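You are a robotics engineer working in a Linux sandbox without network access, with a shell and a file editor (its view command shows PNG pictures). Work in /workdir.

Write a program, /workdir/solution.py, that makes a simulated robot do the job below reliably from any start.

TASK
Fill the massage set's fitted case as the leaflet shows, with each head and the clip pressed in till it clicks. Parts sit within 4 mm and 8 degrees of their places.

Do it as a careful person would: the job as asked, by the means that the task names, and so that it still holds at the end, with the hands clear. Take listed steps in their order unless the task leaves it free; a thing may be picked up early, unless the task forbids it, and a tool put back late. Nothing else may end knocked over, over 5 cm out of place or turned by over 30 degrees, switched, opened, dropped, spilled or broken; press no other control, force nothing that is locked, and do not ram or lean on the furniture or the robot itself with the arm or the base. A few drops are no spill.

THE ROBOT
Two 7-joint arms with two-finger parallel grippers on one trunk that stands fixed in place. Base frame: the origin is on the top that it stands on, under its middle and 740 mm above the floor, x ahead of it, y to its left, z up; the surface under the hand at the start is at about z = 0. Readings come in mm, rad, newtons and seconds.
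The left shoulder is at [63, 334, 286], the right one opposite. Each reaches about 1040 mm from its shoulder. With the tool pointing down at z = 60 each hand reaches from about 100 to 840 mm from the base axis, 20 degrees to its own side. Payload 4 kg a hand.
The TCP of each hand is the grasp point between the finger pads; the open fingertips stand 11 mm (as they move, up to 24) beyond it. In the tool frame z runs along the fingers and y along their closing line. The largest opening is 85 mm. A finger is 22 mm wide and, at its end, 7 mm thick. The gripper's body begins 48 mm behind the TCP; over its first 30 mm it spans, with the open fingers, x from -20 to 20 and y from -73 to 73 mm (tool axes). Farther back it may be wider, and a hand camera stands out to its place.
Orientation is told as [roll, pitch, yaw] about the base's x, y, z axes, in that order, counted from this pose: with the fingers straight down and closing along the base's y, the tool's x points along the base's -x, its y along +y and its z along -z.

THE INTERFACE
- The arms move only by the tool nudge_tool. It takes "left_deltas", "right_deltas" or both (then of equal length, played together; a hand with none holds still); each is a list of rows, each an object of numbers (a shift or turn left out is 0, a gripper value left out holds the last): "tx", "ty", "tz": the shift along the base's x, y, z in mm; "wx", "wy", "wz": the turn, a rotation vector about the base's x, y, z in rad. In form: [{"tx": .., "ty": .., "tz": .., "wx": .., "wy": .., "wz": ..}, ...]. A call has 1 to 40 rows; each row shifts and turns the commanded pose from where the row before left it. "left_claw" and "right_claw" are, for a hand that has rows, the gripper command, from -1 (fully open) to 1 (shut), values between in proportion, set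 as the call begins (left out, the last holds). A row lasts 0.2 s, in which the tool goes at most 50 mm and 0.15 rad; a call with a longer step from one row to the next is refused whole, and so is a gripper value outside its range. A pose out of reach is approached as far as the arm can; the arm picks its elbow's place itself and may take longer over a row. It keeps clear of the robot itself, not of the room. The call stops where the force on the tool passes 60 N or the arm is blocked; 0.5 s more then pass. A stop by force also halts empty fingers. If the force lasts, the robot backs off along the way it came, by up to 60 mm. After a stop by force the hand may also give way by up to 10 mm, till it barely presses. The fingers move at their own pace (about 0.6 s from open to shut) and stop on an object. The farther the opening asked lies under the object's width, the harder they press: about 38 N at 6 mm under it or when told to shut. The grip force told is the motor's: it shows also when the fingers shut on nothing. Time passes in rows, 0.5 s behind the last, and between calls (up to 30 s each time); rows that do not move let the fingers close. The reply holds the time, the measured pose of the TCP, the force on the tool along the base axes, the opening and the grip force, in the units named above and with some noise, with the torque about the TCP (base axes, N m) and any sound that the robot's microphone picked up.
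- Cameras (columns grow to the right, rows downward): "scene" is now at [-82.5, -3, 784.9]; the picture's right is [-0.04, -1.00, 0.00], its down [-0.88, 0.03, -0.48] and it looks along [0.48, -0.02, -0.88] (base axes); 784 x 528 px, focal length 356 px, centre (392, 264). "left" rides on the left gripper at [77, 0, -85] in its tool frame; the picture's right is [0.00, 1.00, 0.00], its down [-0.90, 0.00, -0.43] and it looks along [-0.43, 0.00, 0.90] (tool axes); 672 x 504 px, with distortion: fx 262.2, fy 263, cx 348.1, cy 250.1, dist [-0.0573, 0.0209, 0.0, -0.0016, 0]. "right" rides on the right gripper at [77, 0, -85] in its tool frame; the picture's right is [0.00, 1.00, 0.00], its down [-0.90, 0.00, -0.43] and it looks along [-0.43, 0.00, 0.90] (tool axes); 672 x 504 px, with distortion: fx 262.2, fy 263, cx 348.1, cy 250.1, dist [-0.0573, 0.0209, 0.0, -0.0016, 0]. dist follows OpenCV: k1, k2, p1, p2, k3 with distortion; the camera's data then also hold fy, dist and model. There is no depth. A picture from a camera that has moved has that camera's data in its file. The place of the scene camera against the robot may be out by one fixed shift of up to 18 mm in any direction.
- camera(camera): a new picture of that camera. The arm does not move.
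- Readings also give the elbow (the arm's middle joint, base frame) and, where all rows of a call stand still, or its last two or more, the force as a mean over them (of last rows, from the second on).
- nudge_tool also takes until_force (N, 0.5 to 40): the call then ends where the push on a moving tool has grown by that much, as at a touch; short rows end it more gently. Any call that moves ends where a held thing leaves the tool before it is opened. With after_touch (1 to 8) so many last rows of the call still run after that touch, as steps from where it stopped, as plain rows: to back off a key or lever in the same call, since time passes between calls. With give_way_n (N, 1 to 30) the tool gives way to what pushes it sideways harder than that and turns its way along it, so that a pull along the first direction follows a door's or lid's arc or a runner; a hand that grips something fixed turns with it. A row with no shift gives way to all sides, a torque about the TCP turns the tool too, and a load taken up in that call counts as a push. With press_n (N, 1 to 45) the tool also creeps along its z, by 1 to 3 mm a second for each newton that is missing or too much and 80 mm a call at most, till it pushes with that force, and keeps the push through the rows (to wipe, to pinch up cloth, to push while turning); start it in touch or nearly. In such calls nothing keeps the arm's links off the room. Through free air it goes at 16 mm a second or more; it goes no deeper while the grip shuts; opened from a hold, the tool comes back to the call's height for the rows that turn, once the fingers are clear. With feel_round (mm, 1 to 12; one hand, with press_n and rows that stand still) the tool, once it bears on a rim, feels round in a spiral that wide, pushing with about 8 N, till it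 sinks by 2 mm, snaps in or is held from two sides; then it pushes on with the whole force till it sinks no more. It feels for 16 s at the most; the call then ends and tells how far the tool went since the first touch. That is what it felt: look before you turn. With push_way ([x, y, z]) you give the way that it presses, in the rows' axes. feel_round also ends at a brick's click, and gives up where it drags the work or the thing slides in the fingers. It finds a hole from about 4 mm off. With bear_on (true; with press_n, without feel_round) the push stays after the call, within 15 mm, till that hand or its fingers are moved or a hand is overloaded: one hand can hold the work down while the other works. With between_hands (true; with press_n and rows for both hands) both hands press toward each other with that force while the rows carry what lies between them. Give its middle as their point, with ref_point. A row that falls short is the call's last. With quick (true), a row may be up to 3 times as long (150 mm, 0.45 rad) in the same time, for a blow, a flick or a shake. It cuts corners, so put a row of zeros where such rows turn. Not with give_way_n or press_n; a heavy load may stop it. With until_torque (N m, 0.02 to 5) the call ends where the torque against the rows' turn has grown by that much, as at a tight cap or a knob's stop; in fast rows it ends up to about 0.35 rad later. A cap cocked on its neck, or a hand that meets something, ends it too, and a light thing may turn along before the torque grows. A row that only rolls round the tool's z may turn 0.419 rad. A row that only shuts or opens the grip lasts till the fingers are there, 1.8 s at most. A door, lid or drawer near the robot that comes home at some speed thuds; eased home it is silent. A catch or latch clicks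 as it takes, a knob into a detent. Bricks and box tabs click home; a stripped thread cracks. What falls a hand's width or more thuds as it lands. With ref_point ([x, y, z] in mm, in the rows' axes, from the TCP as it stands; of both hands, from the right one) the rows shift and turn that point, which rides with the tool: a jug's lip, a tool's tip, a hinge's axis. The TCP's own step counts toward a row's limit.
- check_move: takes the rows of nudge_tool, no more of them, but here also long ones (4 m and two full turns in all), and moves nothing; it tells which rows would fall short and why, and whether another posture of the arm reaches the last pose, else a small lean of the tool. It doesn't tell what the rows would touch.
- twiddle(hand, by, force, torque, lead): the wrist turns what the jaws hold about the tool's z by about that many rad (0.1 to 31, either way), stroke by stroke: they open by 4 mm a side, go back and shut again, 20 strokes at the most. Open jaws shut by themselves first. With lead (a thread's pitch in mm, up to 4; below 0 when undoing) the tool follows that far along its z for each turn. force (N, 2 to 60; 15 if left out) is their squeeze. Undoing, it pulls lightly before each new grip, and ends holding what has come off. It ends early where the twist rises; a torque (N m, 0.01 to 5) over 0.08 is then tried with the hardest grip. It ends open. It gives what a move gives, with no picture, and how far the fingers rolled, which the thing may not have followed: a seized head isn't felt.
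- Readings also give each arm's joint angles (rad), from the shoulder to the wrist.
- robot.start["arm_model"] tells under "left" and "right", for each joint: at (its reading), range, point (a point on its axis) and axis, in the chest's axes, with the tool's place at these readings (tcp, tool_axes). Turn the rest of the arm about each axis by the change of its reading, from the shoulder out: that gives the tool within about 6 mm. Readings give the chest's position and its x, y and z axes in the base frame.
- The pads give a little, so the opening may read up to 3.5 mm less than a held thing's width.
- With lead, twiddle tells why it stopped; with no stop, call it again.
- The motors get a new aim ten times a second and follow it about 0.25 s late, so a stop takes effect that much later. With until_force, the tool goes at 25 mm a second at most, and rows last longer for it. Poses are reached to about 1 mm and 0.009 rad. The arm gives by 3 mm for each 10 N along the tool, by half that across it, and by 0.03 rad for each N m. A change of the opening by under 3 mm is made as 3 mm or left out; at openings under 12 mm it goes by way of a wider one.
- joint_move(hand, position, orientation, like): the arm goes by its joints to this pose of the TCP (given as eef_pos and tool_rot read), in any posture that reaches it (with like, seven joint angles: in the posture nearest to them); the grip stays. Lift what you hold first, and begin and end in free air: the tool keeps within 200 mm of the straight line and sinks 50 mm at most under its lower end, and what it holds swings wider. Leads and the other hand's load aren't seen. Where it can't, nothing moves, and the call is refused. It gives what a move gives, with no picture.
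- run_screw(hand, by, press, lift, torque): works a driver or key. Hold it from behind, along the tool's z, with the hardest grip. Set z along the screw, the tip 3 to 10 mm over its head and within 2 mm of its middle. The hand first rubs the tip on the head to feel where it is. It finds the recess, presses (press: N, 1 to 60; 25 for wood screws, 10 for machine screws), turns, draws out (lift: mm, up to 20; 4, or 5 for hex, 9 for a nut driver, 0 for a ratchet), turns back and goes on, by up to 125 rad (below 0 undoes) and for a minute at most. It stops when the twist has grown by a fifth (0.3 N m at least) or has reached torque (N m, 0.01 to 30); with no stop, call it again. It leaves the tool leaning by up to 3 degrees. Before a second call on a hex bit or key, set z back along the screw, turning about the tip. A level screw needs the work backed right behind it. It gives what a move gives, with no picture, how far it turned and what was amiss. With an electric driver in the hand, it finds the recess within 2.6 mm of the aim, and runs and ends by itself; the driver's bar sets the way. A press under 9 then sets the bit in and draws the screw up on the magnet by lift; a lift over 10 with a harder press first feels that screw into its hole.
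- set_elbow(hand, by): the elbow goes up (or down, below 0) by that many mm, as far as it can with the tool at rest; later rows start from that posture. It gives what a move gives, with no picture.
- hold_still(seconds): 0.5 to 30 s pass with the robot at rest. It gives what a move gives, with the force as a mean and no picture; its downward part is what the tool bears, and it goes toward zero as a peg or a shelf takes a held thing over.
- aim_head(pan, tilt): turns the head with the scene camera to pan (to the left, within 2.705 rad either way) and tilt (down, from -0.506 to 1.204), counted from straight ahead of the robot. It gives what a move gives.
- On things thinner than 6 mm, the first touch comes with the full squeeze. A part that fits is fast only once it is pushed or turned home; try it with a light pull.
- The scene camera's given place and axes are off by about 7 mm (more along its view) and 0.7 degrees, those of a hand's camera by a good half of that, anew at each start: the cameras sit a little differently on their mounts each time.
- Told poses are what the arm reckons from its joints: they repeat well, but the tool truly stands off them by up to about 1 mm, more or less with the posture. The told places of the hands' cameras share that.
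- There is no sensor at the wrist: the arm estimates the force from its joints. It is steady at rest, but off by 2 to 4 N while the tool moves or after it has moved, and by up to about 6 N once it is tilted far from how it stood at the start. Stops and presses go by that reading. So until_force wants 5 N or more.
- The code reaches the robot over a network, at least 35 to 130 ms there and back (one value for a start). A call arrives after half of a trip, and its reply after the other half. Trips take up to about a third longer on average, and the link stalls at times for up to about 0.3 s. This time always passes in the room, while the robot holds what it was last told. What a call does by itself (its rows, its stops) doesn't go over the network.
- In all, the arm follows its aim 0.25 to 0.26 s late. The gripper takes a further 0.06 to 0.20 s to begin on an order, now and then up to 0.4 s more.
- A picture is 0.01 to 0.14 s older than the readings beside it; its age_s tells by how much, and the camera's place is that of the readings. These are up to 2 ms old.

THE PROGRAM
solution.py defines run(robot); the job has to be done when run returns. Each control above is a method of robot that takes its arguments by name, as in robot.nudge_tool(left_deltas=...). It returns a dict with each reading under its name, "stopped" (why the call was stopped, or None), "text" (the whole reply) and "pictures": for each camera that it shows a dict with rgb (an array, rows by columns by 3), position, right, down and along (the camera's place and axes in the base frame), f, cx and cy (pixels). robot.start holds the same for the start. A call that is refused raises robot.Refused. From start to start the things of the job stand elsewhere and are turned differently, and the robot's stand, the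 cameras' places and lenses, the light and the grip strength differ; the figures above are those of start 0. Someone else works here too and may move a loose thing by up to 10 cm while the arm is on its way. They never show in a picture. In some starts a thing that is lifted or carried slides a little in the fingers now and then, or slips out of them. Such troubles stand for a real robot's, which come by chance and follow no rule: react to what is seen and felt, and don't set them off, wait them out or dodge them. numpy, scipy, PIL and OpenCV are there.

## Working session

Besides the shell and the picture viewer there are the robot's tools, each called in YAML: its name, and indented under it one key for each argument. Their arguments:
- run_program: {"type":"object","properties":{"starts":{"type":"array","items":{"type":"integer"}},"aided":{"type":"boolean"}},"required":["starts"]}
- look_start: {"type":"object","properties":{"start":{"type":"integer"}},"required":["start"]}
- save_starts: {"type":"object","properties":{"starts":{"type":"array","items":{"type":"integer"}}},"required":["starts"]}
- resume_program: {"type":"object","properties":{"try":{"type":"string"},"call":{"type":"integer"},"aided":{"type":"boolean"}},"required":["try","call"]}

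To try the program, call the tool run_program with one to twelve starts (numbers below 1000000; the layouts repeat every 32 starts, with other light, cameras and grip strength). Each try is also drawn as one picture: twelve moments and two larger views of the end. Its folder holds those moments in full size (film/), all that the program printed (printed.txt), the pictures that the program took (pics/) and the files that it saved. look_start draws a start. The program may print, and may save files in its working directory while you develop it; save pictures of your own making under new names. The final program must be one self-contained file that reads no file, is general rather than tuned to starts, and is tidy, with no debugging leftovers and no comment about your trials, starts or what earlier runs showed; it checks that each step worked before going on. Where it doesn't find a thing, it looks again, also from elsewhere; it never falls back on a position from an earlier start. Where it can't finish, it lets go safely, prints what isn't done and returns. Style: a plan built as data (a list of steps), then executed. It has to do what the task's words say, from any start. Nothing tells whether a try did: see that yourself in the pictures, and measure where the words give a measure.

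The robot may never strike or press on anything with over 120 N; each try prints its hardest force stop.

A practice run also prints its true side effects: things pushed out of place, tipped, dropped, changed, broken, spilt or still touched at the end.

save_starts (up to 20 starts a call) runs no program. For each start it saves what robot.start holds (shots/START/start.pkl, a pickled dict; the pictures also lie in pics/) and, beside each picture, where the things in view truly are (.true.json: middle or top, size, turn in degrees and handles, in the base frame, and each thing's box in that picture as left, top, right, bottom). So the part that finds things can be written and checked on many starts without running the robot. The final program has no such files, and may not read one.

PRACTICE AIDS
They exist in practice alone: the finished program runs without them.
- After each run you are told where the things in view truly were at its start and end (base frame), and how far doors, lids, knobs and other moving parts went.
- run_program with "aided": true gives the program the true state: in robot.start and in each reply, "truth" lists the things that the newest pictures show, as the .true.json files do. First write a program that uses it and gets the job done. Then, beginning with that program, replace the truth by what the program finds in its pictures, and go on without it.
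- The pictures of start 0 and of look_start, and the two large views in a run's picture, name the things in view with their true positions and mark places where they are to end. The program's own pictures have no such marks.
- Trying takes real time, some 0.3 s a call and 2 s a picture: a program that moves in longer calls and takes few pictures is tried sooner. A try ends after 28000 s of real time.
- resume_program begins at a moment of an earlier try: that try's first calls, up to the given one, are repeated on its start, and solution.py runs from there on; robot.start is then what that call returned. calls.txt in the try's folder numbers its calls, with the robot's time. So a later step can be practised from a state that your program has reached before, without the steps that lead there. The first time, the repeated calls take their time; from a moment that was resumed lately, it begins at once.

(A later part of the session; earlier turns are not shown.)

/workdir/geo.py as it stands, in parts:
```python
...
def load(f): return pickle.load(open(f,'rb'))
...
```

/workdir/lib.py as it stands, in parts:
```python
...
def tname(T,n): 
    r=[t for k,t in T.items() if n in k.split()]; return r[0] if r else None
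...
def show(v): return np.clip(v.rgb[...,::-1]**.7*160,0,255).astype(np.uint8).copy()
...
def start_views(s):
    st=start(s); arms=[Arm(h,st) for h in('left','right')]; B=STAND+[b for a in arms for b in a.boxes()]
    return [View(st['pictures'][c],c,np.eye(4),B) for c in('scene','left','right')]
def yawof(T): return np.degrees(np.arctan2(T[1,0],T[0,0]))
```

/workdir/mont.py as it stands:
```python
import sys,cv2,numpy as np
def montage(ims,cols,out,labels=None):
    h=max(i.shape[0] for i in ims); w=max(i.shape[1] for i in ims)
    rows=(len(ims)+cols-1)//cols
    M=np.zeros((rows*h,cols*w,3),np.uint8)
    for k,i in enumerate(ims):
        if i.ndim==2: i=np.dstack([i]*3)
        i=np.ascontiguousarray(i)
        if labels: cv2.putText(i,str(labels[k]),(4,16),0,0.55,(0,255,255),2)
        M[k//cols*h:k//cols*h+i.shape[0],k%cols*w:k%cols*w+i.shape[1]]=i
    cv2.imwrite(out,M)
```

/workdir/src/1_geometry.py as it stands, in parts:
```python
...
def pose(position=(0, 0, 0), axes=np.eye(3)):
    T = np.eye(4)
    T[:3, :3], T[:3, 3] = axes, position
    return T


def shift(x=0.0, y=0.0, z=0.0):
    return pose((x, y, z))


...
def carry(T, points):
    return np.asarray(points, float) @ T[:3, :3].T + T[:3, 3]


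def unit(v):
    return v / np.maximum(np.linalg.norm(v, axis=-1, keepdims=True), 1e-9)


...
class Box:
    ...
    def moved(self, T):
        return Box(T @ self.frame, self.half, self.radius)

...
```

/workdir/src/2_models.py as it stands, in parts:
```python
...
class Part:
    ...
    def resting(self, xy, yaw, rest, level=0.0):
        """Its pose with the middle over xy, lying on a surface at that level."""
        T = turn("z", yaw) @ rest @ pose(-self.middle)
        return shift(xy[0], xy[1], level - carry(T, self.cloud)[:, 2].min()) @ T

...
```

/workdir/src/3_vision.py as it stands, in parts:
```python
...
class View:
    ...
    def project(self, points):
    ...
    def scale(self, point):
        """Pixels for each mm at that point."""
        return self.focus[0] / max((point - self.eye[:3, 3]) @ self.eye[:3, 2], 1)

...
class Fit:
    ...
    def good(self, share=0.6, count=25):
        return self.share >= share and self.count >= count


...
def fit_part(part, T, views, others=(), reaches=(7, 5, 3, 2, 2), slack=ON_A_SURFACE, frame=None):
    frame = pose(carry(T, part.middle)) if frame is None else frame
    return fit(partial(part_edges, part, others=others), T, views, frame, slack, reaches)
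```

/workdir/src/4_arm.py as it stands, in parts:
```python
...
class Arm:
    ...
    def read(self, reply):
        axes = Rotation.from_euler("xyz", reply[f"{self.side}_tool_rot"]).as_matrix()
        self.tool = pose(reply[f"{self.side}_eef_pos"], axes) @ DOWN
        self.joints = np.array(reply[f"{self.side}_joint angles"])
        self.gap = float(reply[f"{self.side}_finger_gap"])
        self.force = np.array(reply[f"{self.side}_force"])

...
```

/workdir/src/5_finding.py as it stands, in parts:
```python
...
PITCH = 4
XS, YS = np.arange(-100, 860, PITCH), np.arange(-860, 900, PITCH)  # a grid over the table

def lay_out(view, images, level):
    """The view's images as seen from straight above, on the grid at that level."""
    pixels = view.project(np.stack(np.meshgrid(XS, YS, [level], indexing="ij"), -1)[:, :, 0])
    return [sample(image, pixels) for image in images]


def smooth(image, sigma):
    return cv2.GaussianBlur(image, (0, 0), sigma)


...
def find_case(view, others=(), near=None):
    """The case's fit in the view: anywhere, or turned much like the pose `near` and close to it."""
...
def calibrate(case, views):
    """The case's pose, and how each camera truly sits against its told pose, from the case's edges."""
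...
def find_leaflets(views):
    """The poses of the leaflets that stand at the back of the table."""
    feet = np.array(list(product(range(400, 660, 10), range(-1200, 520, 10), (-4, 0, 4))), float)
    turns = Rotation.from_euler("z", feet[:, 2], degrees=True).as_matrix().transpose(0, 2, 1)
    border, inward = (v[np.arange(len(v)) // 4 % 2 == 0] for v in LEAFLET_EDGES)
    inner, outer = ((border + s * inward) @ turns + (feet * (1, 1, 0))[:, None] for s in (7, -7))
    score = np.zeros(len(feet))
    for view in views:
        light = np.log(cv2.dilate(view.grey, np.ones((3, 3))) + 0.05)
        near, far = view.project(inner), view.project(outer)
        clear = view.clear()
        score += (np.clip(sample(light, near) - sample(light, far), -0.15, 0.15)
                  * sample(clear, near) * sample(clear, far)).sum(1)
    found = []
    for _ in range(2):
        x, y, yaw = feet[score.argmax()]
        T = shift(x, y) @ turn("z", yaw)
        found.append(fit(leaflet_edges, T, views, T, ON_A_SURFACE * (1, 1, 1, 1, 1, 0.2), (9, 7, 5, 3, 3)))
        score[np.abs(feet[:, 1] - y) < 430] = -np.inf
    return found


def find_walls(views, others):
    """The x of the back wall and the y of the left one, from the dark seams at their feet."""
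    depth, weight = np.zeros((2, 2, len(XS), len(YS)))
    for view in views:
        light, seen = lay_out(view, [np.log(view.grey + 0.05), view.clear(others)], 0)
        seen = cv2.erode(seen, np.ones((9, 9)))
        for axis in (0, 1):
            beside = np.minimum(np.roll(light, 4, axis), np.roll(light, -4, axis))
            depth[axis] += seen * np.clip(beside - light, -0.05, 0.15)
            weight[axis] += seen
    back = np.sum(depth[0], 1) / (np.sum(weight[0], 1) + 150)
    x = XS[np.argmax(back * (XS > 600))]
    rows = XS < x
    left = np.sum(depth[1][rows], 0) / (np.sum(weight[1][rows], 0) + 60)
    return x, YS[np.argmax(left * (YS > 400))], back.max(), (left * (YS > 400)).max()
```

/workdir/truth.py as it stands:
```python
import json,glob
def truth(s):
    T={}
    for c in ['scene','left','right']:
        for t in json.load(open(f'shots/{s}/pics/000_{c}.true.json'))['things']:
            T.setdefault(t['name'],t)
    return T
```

```bash
cd /workdir && cat > t_find.py <<'E'
from lib import *
ims=[]
for s in range(22):
    V=start_views(s); T=truth(s); t0=time.time(); F=find_case(V[0]); case,fx=calibrate(F.pose,V); t1=time.time(); tc=T['fitted case']
    L=find_leaflets(V); t2=time.time(); tl=T['leaflet']; W=find_walls(V,[LEAFLET_BOX.moved(l.pose) for l in L if l.good(.4,15)]+[CASE_BOX.moved(case)])
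    pk=T.get('pink shade')
    print(s,'case',(case[:2,3]-tc['centre'][:2]).round(),round((yawof(case)-tc['yaw']+180)%360-180,1),'| leaf',[((l.pose[:2,3]-tl['centre'][:2]+(96,0)).round(),round(yawof(l.pose)-tl['yaw']-90),round(float(l.share),2),int(l.count)) for l in L],'| wall',np.array(W),pk and np.array(W[:2])-pk['centre'][:2],'t',round(t1-t0,1),round(t2-t1,1),round(time.time()-t2,1))
    if s in(3,4,7,8,9,21):
        im=np.dstack(lay_out(V[0],list(cv2.split(show(V[0]))),0)); i=(W[0]-XS[0])//4; j=(W[1]-YS[0])//4; im[i,::6]=(0,0,255); im[::6,j]=(0,0,255); ims.append(cv2.resize(im[::-1,::-1],None,fx=1.7,fy=1.7))
montage(ims,2,'tmp/a.png')
E
python t_find.py 2>&1 | sed 's/array//g'
```

```text
0 case [-2.  3.] -0.4 | leaf [(([1., 9.]), 0, 0.64, 78), (([  82., -435.]), -3, 0.16, 15)] | wall [752.   460.     0.06   0.07] [ 487. 1135.] t 1.1 0.4 0.3
1 case [-10.   2.] 0.1 | leaf [(([-16.,  -1.]), 0, 0.34, 44), (([ -29., -869.]), 0, 0.6, 18)] | wall [720.   636.     0.05   0.03] None t 1.0 0.4 0.3
2 case [ 2. -1.] 0.3 | leaf [(([-2.,  0.]), -1, 0.6, 85), (([   7., -885.]), 3, 0.56, 20)] | wall [684.   680.     0.07   0.1 ] None t 1.0 0.4 0.3
3 case [2. 0.] 0.3 | leaf [(([-2.,  4.]), 0, 0.82, 75), (([ -37., -449.]), 1, 0.06, 6)] | wall [740.   728.     0.06   0.09] [ 475. 1103.] t 1.0 0.4 0.3
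4 case [2. 5.] -0.2 | leaf [(([3., 1.]), -1, 0.86, 85), (([  -5., -979.]), -3, 0.77, 34)] | wall [740.   752.     0.03   0.1 ] [ 475. 1127.] t 1.0 0.4 0.3
5 case [ 4. -3.] 0.2 | leaf [(([ 5., -9.]), 0, 0.89, 94), (([  25., -918.]), 1, 0.77, 41)] | wall [752.   688.     0.07   0.1 ] None t 1.0 0.4 0.3
6 case [-1.  7.] -0.7 | leaf [(([-1.,  5.]), 0, 0.86, 89), (([ -41., -549.]), -4, 0.11, 10)] | wall [684.   804.     0.05   0.1 ] None t 1.0 0.4 0.3
7 case [-3.  4.] -0.0 | leaf [(([-7., -4.]), 0, 0.58, 70), (([ -84., -456.]), -2, 0.16, 14)] | wall [728.   436.     0.05   0.1 ] None t 1.0 0.4 0.3
8 case [8. 5.] 0.1 | leaf [(([10., -2.]), 0, 0.84, 98), (([   29., -1017.]), -3, 0.79, 34)] | wall [712.   804.     0.08   0.07] [ 497. 1129.] t 1.0 0.4 0.3
9 case [ 1. -1.] 0.0 | leaf [(([ 1., -3.]), 0, 0.81, 93), (([-143., -425.]), 3, 0.11, 11)] | wall [744.   688.     0.03   0.09] [ 479. 1113.] t 1.1 0.4 0.3
10 case [ 4. -1.] 0.4 | leaf [(([ 3., -3.]), 0, 0.77, 82), (([   2., -949.]), 2, 0.63, 29)] | wall [744.   680.     0.1    0.07] None t 1.0 0.4 0.3
11 case [ 1. -1.] -0.4 | leaf [(([ 5., -1.]), 0, 0.88, 91), (([   20., -1040.]), 4, 0.73, 35)] | wall [748.   688.     0.06   0.04] None t 1.0 0.4 0.3
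12 case [-1. -1.] 0.4 | leaf [(([-1., -2.]), 0, 0.86, 88), (([   3., -978.]), 1, 0.8, 24)] | wall [744.   636.     0.08   0.07] None t 1.1 0.4 0.3
13 case [-6.  1.] 0.3 | leaf [(([-4., -0.]), -1, 0.58, 73), (([  -6., -958.]), 0, 0.72, 43)] | wall [736.   640.     0.09   0.06] None t 1.0 0.4 0.3
14 case [-2.  2.] -0.5 | leaf [(([-2.,  1.]), 0, 0.75, 95), (([  49., -451.]), -3, 0.09, 9)] | wall [736.   740.     0.07   0.1 ] None t 1.0 0.4 0.3
15 case [-2. -6.] 0.4 | leaf [(([ 2., -4.]), 0, 0.77, 66), (([-116., -570.]), -3, 0.11, 8)] | wall [752.   732.     0.02   0.08] None t 1.0 0.4 0.3
16 case [ 3. -3.] -0.6 | leaf [(([8., 1.]), 0, 0.74, 87), (([  23., -917.]), 7, 0.83, 30)] | wall [760.   640.     0.07   0.1 ] None t 1.0 0.4 0.3
17 case [-2. -4.] -0.4 | leaf [(([-4.,  0.]), 1, 0.8, 86), (([  22., -916.]), 6, 0.59, 27)] | wall [736.   624.     0.06   0.05] None t 1.0 0.4 0.3
18 case [3. 1.] 0.3 | leaf [(([ 2., -6.]), 0, 0.75, 95), (([   0., -915.]), -1, 0.67, 32)] | wall [692.   680.     0.09   0.08] None t 1.0 0.4 0.3
19 case [2. 7.] 0.4 | leaf [(([1., 6.]), 0, 0.76, 89), (([ -12., -885.]), -1, 0.73, 27)] | wall [740.   748.     0.05   0.08] [ 475. 1123.] t 1.0 0.4 0.3
20 case [ 0. -1.] 0.1 | leaf [(([-2., -6.]), 0, 0.84, 82), (([ -55., -487.]), -5, 0.13, 14)] | wall [740.   532.     0.08   0.07] [ 475. 1107.] t 1.0 0.4 0.3
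21 case [ 2. -7.] -0.0 | leaf [(([ 4., -3.]), 0, 0.82, 90), (([  32., -959.]), 7, 0.92, 36)] | wall [760.   628.     0.03   0.08] None t 1.1 0.4 0.3
```

View /workdir/tmp/a.png

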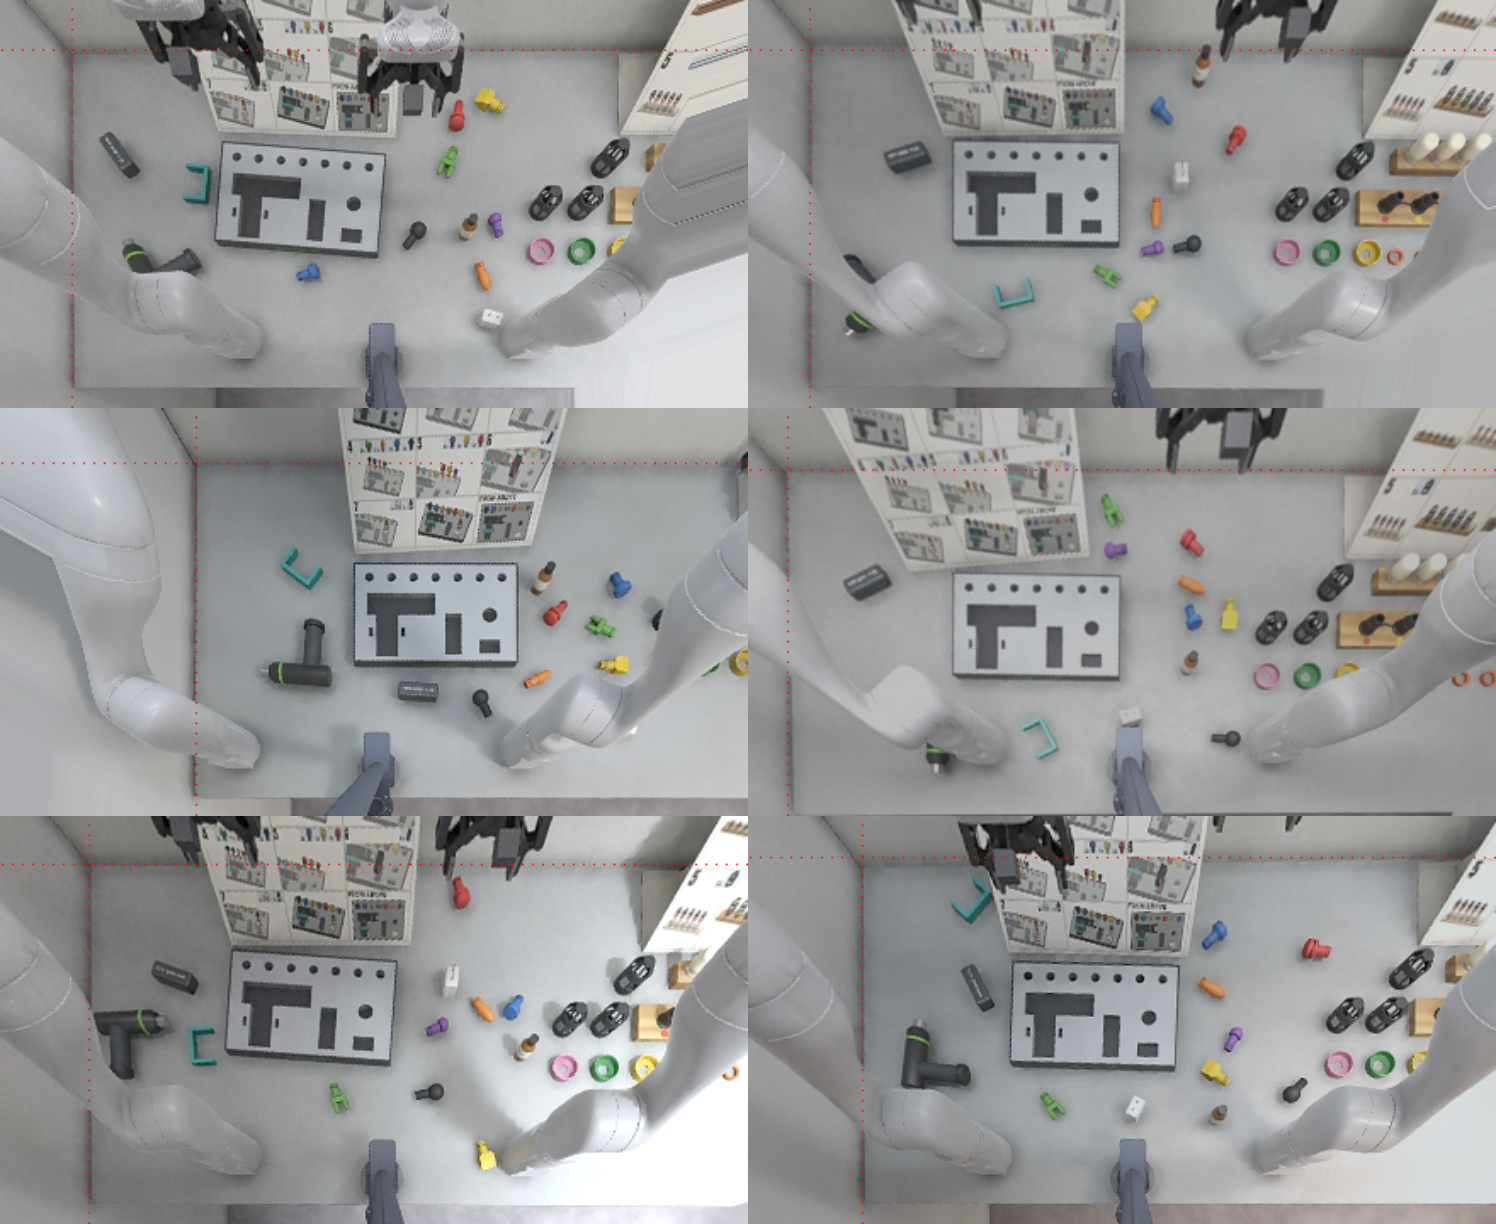

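```bash
cd /workdir && python - <<'E'
s=open('src/5_finding.py').read()
s=s.replace("return x, YS[np.argmax(left * (YS > 400))], back.max(), (left * (YS > 400)).max()","return x, YS[np.argmax(left * (YS > 400))]")
s=s.replace('''def lay_out(view, images, level):
    """The view's images as seen from straight above, on the grid at that level."""
    pixels = view.project(np.stack(np.meshgrid(XS, YS, [level], indexing="ij"), -1)[:, :, 0])''','''def lay_out(view, images, level, xs=XS, ys=YS):
    """The view's images as seen from straight above, on a grid at that level."""
    pixels = view.project(np.stack(np.meshgrid(xs, ys, [level], indexing="ij"), -1)[:, :, 0])''')
s=s.replace("    return found\n","    return [leaflet.pose for k, leaflet in enumerate(found) if k == 0 or leaflet.good(0.4, 15)]\n")
s+='''

def stencils(part, T, eye, spot, pitch, half):
    """For each of the part's colours, weights that are high on its image and low just around it.

    The image is the one cast from the eye onto a level grid, centred on the spot.
    """
    paint = np.zeros((2 * half + 1,) * 2, np.uint8)
    solids = [(carry(T, solid), colour) for solid, colour in part.pieces]
    for points, colour in sorted(solids, key=lambda s: -np.linalg.norm(s[0].mean(0) - eye)):
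        cast = eye + (points - eye) * (spot[2] - eye[2]) / np.minimum(points[:, 2:] - eye[2], -1)
        cells = np.round(16 * ((cast - spot)[:, 1::-1] / pitch + half)).astype(np.int32)
        shade = part.colours.index(colour) + 2 if colour in part.colours else 1
        cv2.fillConvexPoly(paint, cv2.convexHull(cells), shade, shift=4)
    ring = (cv2.dilate(paint, np.ones((7, 7))) > 0) & (paint == 0)
    inside = [paint == k + 2 for k in range(len(part.colours))]
    return [(own / (own.sum() + 2) - ring / (ring.sum() + 1)).astype(np.float32) for own in inside]


class Search:
    """Looks for parts in a set of views, past the things that are known already."""

    def __init__(self, views, others):
        self.views, self.others = views, others
        self.clear = [view.clear(others) for view in views]

    def agreed(self, colour, level):
        """On the grid: which share of the views that see a cell show the colour there, and their number."""
        shown, seen = np.sum([lay_out(view, [view.mask(colour) * clear, clear], level)
                              for view, clear in zip(self.views, self.clear)], 0)
        return shown / np.maximum(seen, 0.7), seen

    def find(self, part, level=0.0, near=None):
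        """The part's pose, lying at that level, or None."""
        usual = part.resting((0, 0), 0, part.rests[0], level)
        tinted = np.vstack([solid for solid, colour in part.pieces if colour == part.colours[0]])
        tinted = carry(usual, tinted)[:, 2]
        share = smooth(self.agreed(part.colours[0], (tinted.min() + tinted.max()) / 2)[0], part.size / 4 / PITCH)
        if near is not None:
            share *= np.hypot(XS[:, None] - near[0], YS - near[1]) < 150
        peaks = np.argwhere((share > 0.2) & (share == cv2.dilate(share, np.ones((11, 11)))))
        guesses, tried = [], []
        for i, j in sorted(peaks, key=lambda cell: -share[tuple(cell)]):
            spot = np.array([XS[i], YS[j], carry(usual, part.middle)[2]])
            if len(tried) < 12 and all(np.linalg.norm(spot - other) > 25 for other in tried):
                tried.append(spot)
                guesses += self.match(part, spot, level)
        for score, T, views in sorted(guesses, key=lambda guess: -guess[0])[:3]:
            found = fit_part(part, T, views, self.others)
            DEBUG.append((score, found))
            if score > 0.5 and found.good(0.55, 15):
                return found.pose
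        return None

    def match(self, part, spot, level):
        """The best (score, pose, views) for each way in which the part may rest near that spot."""
        pitch = part.size / 18
        half, reach = 30, 12
        ticks = pitch * np.arange(-half - reach, half + reach + 1)
        patches = []
        for view, clear in zip(self.views, self.clear):
            masks = [(view.mask(colour) - 0.5) * clear for colour in part.colours]
            *masks, seen = lay_out(view, masks + [clear], spot[2], spot[0] + ticks, spot[1] + ticks)
            steepness = unit(view.eye[:3, 3] - spot)[2]
            worth = seen[half:-half, half:-half].mean() * min(view.scale(spot), 1.2) * steepness ** 2
            if worth > 0.04:
                patches.append((worth, view, masks, seen))
        patches = sorted(patches, key=lambda patch: -patch[0])[:3]
        best = []
        for rest in part.rests if patches else ():
            guesses = []
            for yaw in range(0, 360, 12):
                T = part.resting(spot, yaw, rest, level)
                score, total = 0, 0
                for worth, view, masks, seen in patches:
                    for mask, stencil in zip(masks, stencils(part, T, view.eye[:3, 3], spot, pitch, half)):
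                        score += worth * cv2.matchTemplate(mask, stencil, cv2.TM_CCORR)
                        total += worth * (0.1 + 0.45 * np.sum(np.abs(stencil) * seen[reach:-reach, reach:-reach]))
                i, j = np.unravel_index(score.argmax(), score.shape)
                guesses.append((score[i, j] / total, shift((i - reach) * pitch, (j - reach) * pitch) @ T))
            best.append((*max(guesses, key=lambda guess: guess[0]), [patch[1] for patch in patches]))
        return best


DEBUG = []
'''
open('src/5_finding.py','w').write(s)
E
cat > t_find2.py <<'E'
from lib import *
import lib
for s in map(int,sys.argv[1:]):
    V=start_views(s); T=truth(s); F=find_case(V[0]); case,fx=calibrate(F.pose,V)
    L=[LEAFLET_BOX.moved(l) for l in find_leaflets(V)]; t0=time.time()
    S=Search(V,L+[CASE_BOX.moved(case)]); out=[]
    for n,p in PARTS.items():
        DEBUG.clear(); P=S.find(p); t=tname(T,n); sc=' '.join(f'{a:.2f}/{f.share:.2f}' for a,f in DEBUG[:2])
        if P is None: out.append(f'{n} NONE{"" if t else "(unseen)"} {sc}')
        else:
            e=np.linalg.norm(carry(P,p.middle)[:2]-t['centre'][:2]) if t else -1
            out.append(f'{n} {"BAD" if e>20 or e<0 or (P[2,2]>.9)!=(p.rests[0][2,2]>.9) else ""}{e:.0f} {sc}')
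    print(s,round(time.time()-t0),'s',' | '.join(out),flush=True)
E
(python t_find2.py 0 1 2 3 4 5 6 7 8 9 10 > tmp/o1.txt &  python t_find2.py 11 12 13 14 15 16 17 18 19 20 21 > tmp/o2.txt; wait); cat tmp/o1.txt tmp/o2.txt
```

```text
0 4 s gun 7 0.79/0.79 | clip 7 0.77/0.70 | ball 4 0.85/1.00 | flat 4 0.59/0.98 | bullet 5 0.86/0.96 | fork 3 0.74/0.84 | cushion 4 0.80/0.94 | wedge 4 0.82/0.93 | dome 4 0.78/0.87 | battery 13 0.63/0.69 | charger 3 0.88/0.98 | bottle 3 0.59/0.85
1 4 s gun NONE 0.68/0.41 0.50/0.05 | clip 12 0.70/0.95 | ball BAD583 0.69/0.59 | flat NONE 0.50/0.37 0.22/0.08 | bullet NONE 0.58/0.32 0.48/0.44 | fork 8 0.64/0.61 | cushion NONE 0.66/0.47 0.43/0.31 | wedge 14 0.84/0.93 | dome 14 0.81/0.91 | battery BAD21 0.71/0.86 | charger NONE 0.78/0.17 0.75/0.43 | bottle NONE 0.54/0.43 0.50/0.23
2 4 s gun NONE 0.50/0.26 0.47/0.13 | clip 7 0.71/0.81 | ball BAD759 0.71/0.51 0.65/0.69 | flat 2 0.84/0.84 | bullet 5 0.78/0.87 | fork NONE 0.56/0.54 0.31/0.28 | cushion 0 0.87/1.00 | wedge BAD13 0.77/0.30 0.73/0.52 | dome 4 0.80/1.00 | battery NONE 0.56/0.30 0.51/0.32 | charger 1 0.77/0.62 | bottle NONE 0.38/0.34 0.29/0.25
3 4 s gun NONE 1.00/0.41 0.59/0.27 | clip NONE 0.82/0.49 0.82/0.44 | ball NONE 0.68/0.50 0.57/0.43 | flat NONE 0.61/0.29 0.28/0.18 | bullet 5 0.85/0.85 | fork 6 0.68/0.72 | cushion 5 0.67/0.66 | wedge 9 0.74/0.67 | dome 7 0.75/0.65 | battery BAD298 0.66/0.50 0.63/0.56 | charger NONE 0.82/0.30 0.76/0.32 | bottle NONE 0.43/0.55 0.30/0.08
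4 5 s gun NONE 0.46/0.16 0.46/0.18 | clip 8 1.02/0.94 | ball 5 0.75/0.72 | flat 5 0.74/0.71 | bullet 4 0.73/0.25 0.72/0.45 | fork 4 0.70/0.88 | cushion 7 0.80/0.81 | wedge 5 0.95/1.00 | dome 3 0.72/0.63 | battery 5 0.72/0.96 | charger 3 0.73/0.58 | bottle 4 0.67/0.61
5 4 s gun 3 0.58/0.94 | clip 4 0.73/0.83 | ball 4 0.79/1.00 | flat 3 0.85/0.89 | bullet 3 0.86/1.00 | fork 4 0.80/0.99 | cushion 4 0.87/0.96 | wedge 4 0.90/0.99 | dome 3 0.77/1.00 | battery 6 0.68/0.75 | charger 4 0.81/0.97 | bottle 4 0.65/0.89
6 4 s gun NONE 0.80/0.12 0.71/0.17 | clip 7 0.96/0.68 | ball 11 0.83/1.00 | flat NONE 0.70/0.51 0.37/0.24 | bullet 7 0.62/0.58 | fork 6 0.69/0.85 | cushion 12 0.78/0.80 | wedge 5 0.79/0.67 | dome 14 0.85/0.97 | battery 6 0.79/0.33 0.75/0.97 | charger NONE 0.77/0.33 0.74/0.42 | bottle NONE 0.46/0.60 0.31/0.38
7 3 s gun 7 0.82/0.87 | clip 6 0.69/0.59 | ball 11 0.83/1.00 | flat 7 0.75/0.57 | bullet 5 0.89/0.96 | fork 3 0.75/0.73 | cushion 5 0.69/0.62 | wedge 3 0.83/0.81 | dome BAD14 0.56/0.72 | battery BAD271 0.62/0.62 | charger NONE 0.88/0.22 0.80/0.29 | bottle NONE 0.48/0.23 0.45/0.29
8 4 s gun NONE 0.48/0.20 0.45/0.18 | clip 8 0.61/0.99 | ball 9 0.80/1.00 | flat 11 0.87/1.00 | bullet 11 0.85/1.00 | fork 12 0.78/0.98 | cushion 10 0.87/0.98 | wedge 10 0.89/0.98 | dome 10 0.81/0.91 | battery 10 0.67/0.98 | charger NONE 0.82/0.29 0.78/0.17 | bottle NONE 0.46/0.39 0.39/0.80
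9 4 s gun NONE 0.48/0.23 0.47/0.70 | clip 5 0.55/0.77 | ball 4 0.87/1.00 | flat 2 0.82/0.79 | bullet 2 0.82/0.99 | fork 3 0.77/0.98 | cushion 4 0.81/0.85 | wedge 3 0.87/0.93 | dome 2 0.78/0.96 | battery 6 0.65/0.77 | charger 4 0.83/0.79 | bottle NONE 0.41/0.72 0.27/0.29
10 4 s gun NONE 0.50/0.23 0.47/0.23 | clip NONE 0.74/0.54 0.59/0.46 | ball BAD418 0.74/0.63 | flat 1 0.72/0.58 | bullet 3 0.83/0.97 | fork 5 0.70/0.63 | cushion 1 0.77/0.81 | wedge 2 0.90/0.96 | dome 1 0.76/0.78 | battery 6 0.66/0.60 | charger 1 0.82/0.41 0.82/0.94 | bottle NONE 0.55/0.44 0.47/0.68
11 4 s gun NONE 0.52/0.26 0.49/0.51 | clip 3 0.92/0.87 | ball 4 0.87/1.00 | flat 3 0.87/0.94 | bullet 4 0.86/0.98 | fork 3 0.80/0.99 | cushion 3 0.84/0.98 | wedge 5 0.86/0.90 | dome 4 0.79/1.00 | battery 3 0.73/0.73 | charger 3 0.84/0.98 | bottle NONE 0.47/0.58 0.46/0.21
12 4 s gun NONE 0.74/0.13 0.45/0.22 | clip 2 0.76/0.93 | ball 2 0.78/0.98 | flat 1 0.84/0.86 | bullet 1 0.79/0.99 | fork 2 0.76/0.96 | cushion 2 0.91/1.00 | wedge 2 0.86/0.97 | dome 2 0.83/0.98 | battery 6 0.68/0.89 | charger 3 0.84/0.89 | bottle 2 0.69/0.86
13 5 s gun 7 0.56/0.89 | clip 8 0.75/0.81 | ball BAD528 0.78/0.68 | flat 4 0.76/0.71 | bullet BAD642 0.71/0.34 0.69/0.62 | fork 7 0.67/0.79 | cushion 5 0.80/0.85 | wedge 6 0.88/0.93 | dome 5 0.68/0.65 | battery 7 0.68/0.68 | charger BAD508 0.70/0.19 0.67/0.57 | bottle 5 0.53/0.88
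14 4 s gun NONE 0.61/0.25 0.53/0.23 | clip 4 0.79/0.82 | ball 3 0.85/0.92 | flat 5 0.72/0.65 | bullet 5 0.83/0.94 | fork 3 0.70/0.92 | cushion 7 0.78/0.73 | wedge 6 0.88/0.91 | dome 3 0.80/0.88 | battery 3 0.69/0.62 | charger 7 0.78/0.89 | bottle 3 0.65/0.72
15 4 s gun NONE 0.65/0.18 0.52/0.35 | clip 6 0.79/0.92 | ball 8 0.85/1.00 | flat 6 0.70/0.61 | bullet 11 0.90/1.00 | fork 5 0.69/0.74 | cushion 6 0.70/0.71 | wedge 9 0.72/0.70 | dome 8 0.74/0.57 | battery 9 0.68/0.95 | charger 10 0.84/1.00 | bottle NONE 0.58/0.45 0.32/0.23
16 4 s gun 7 0.76/0.63 | clip 5 0.78/0.78 | ball 4 0.90/0.96 | flat 5 0.86/0.80 | bullet 5 0.83/0.99 | fork 4 0.72/0.95 | cushion 5 0.85/1.00 | wedge 10 0.79/0.92 | dome 7 0.80/0.88 | battery BAD156 0.70/0.59 | charger 4 0.86/0.04 0.82/0.99 | bottle 9 0.65/0.87
17 4 s gun NONE 0.44/0.43 0.44/0.20 | clip 12 0.73/0.68 | ball BAD641 0.69/0.34 0.67/0.69 | flat NONE 0.72/0.53 0.38/0.27 | bullet 2 0.83/0.91 | fork 5 0.78/0.93 | cushion 6 0.80/0.91 | wedge NONE 0.82/0.32 0.66/0.38 | dome 8 0.68/0.61 | battery NONE 0.61/0.53 0.60/0.53 | charger 7 0.79/0.75 | bottle NONE 0.47/0.24 0.45/0.89
18 4 s gun NONE 0.48/0.22 0.48/0.21 | clip 2 0.69/0.93 | ball 2 0.78/0.74 | flat NONE 0.61/0.50 0.24/0.28 | bullet 4 0.87/1.00 | fork 1 0.72/0.98 | cushion 3 0.78/0.76 | wedge NONE 0.78/0.38 0.62/0.35 | dome 5 0.76/0.70 | battery NONE 0.56/0.40 0.47/0.39 | charger 4 0.81/0.72 | bottle NONE 0.56/0.52 0.56/0.26
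19 4 s gun NONE 0.52/0.16 0.46/0.32 | clip 7 0.81/0.90 | ball 8 0.84/1.00 | flat 8 0.78/0.69 | bullet 11 0.88/0.95 | fork 4 0.77/1.00 | cushion 9 0.81/0.82 | wedge 12 0.76/0.60 | dome 8 0.78/0.91 | battery 7 0.62/0.73 | charger 3 0.87/1.00 | bottle 7 0.62/0.65
20 5 s gun NONE 0.66/0.39 0.46/0.24 | clip 11 0.69/0.58 | ball 4 0.86/0.89 | flat NONE 0.72/0.51 0.39/0.29 | bullet 5 0.79/0.84 | fork 5 0.70/0.74 | cushion 2 0.68/0.57 | wedge 4 0.86/0.83 | dome NONE 0.58/0.47 0.28/0.27 | battery NONE 0.60/0.51 0.58/0.38 | charger 2 0.79/0.20 0.77/0.32 | bottle 2 0.67/0.59
21 4 s gun NONE 0.75/0.29 0.45/0.31 | clip 8 0.95/1.00 | ball NONE 0.61/0.17 0.60/0.25 | flat 8 0.84/0.86 | bullet 8 0.89/1.00 | fork 8 0.79/0.98 | cushion 10 0.81/0.98 | wedge 6 0.82/0.94 | dome 7 0.81/0.90 | battery 10 0.66/0.70 | charger 7 0.86/0.89 | bottle BAD544 0.52/0.65
```

```bash
cd /workdir && df -h . | tail -1; ls runs/008_start1/pics | head -8; du -sh runs/008_start1/pics; head -12 runs/008_start1/calls.txt | cut -c1-200; python - <<'E'
import pickle,cv2,numpy as np,glob
p=pickle.load(open(sorted(glob.glob('/workdir/runs/008_start1/p001*'))[0],'rb'))
for f in sorted(glob.glob('/workdir/runs/008_start1/pics/*.png'))[:7]:
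    i=cv2.imread(f)[...,::-1]; print(f,i.shape==p['rgb'].shape and (i==p['rgb']).all())
E
```

```text
/dev/vda        252G  1.7G   80G   3% /
000_left.json
000_left.png
000_right.json
000_right.png
000_scene.json
000_scene.png
002_scene.json
002_scene.png
12M	runs/008_start1/pics
1 1.1 s aim_head
2 1.3 s camera
3 2.1 s nudge_tool
4 17.2 s joint_move
5 18.5 s nudge_tool
6 18.6 s camera
7 20.1 s nudge_tool
8 20.2 s camera
9 21.1 s nudge_tool
10 22.6 s nudge_tool
11 22.7 s camera
12 24.0 s nudge_tool
/workdir/runs/008_start1/pics/000_left.png False
/workdir/runs/008_start1/pics/000_right.png False
/workdir/runs/008_start1/pics/000_scene.png False
/workdir/runs/008_start1/pics/002_scene.png False
/workdir/runs/008_start1/pics/007_right.png True
/workdir/runs/008_start1/pics/009_right.png False
/workdir/runs/008_start1/pics/013_right.png False
```

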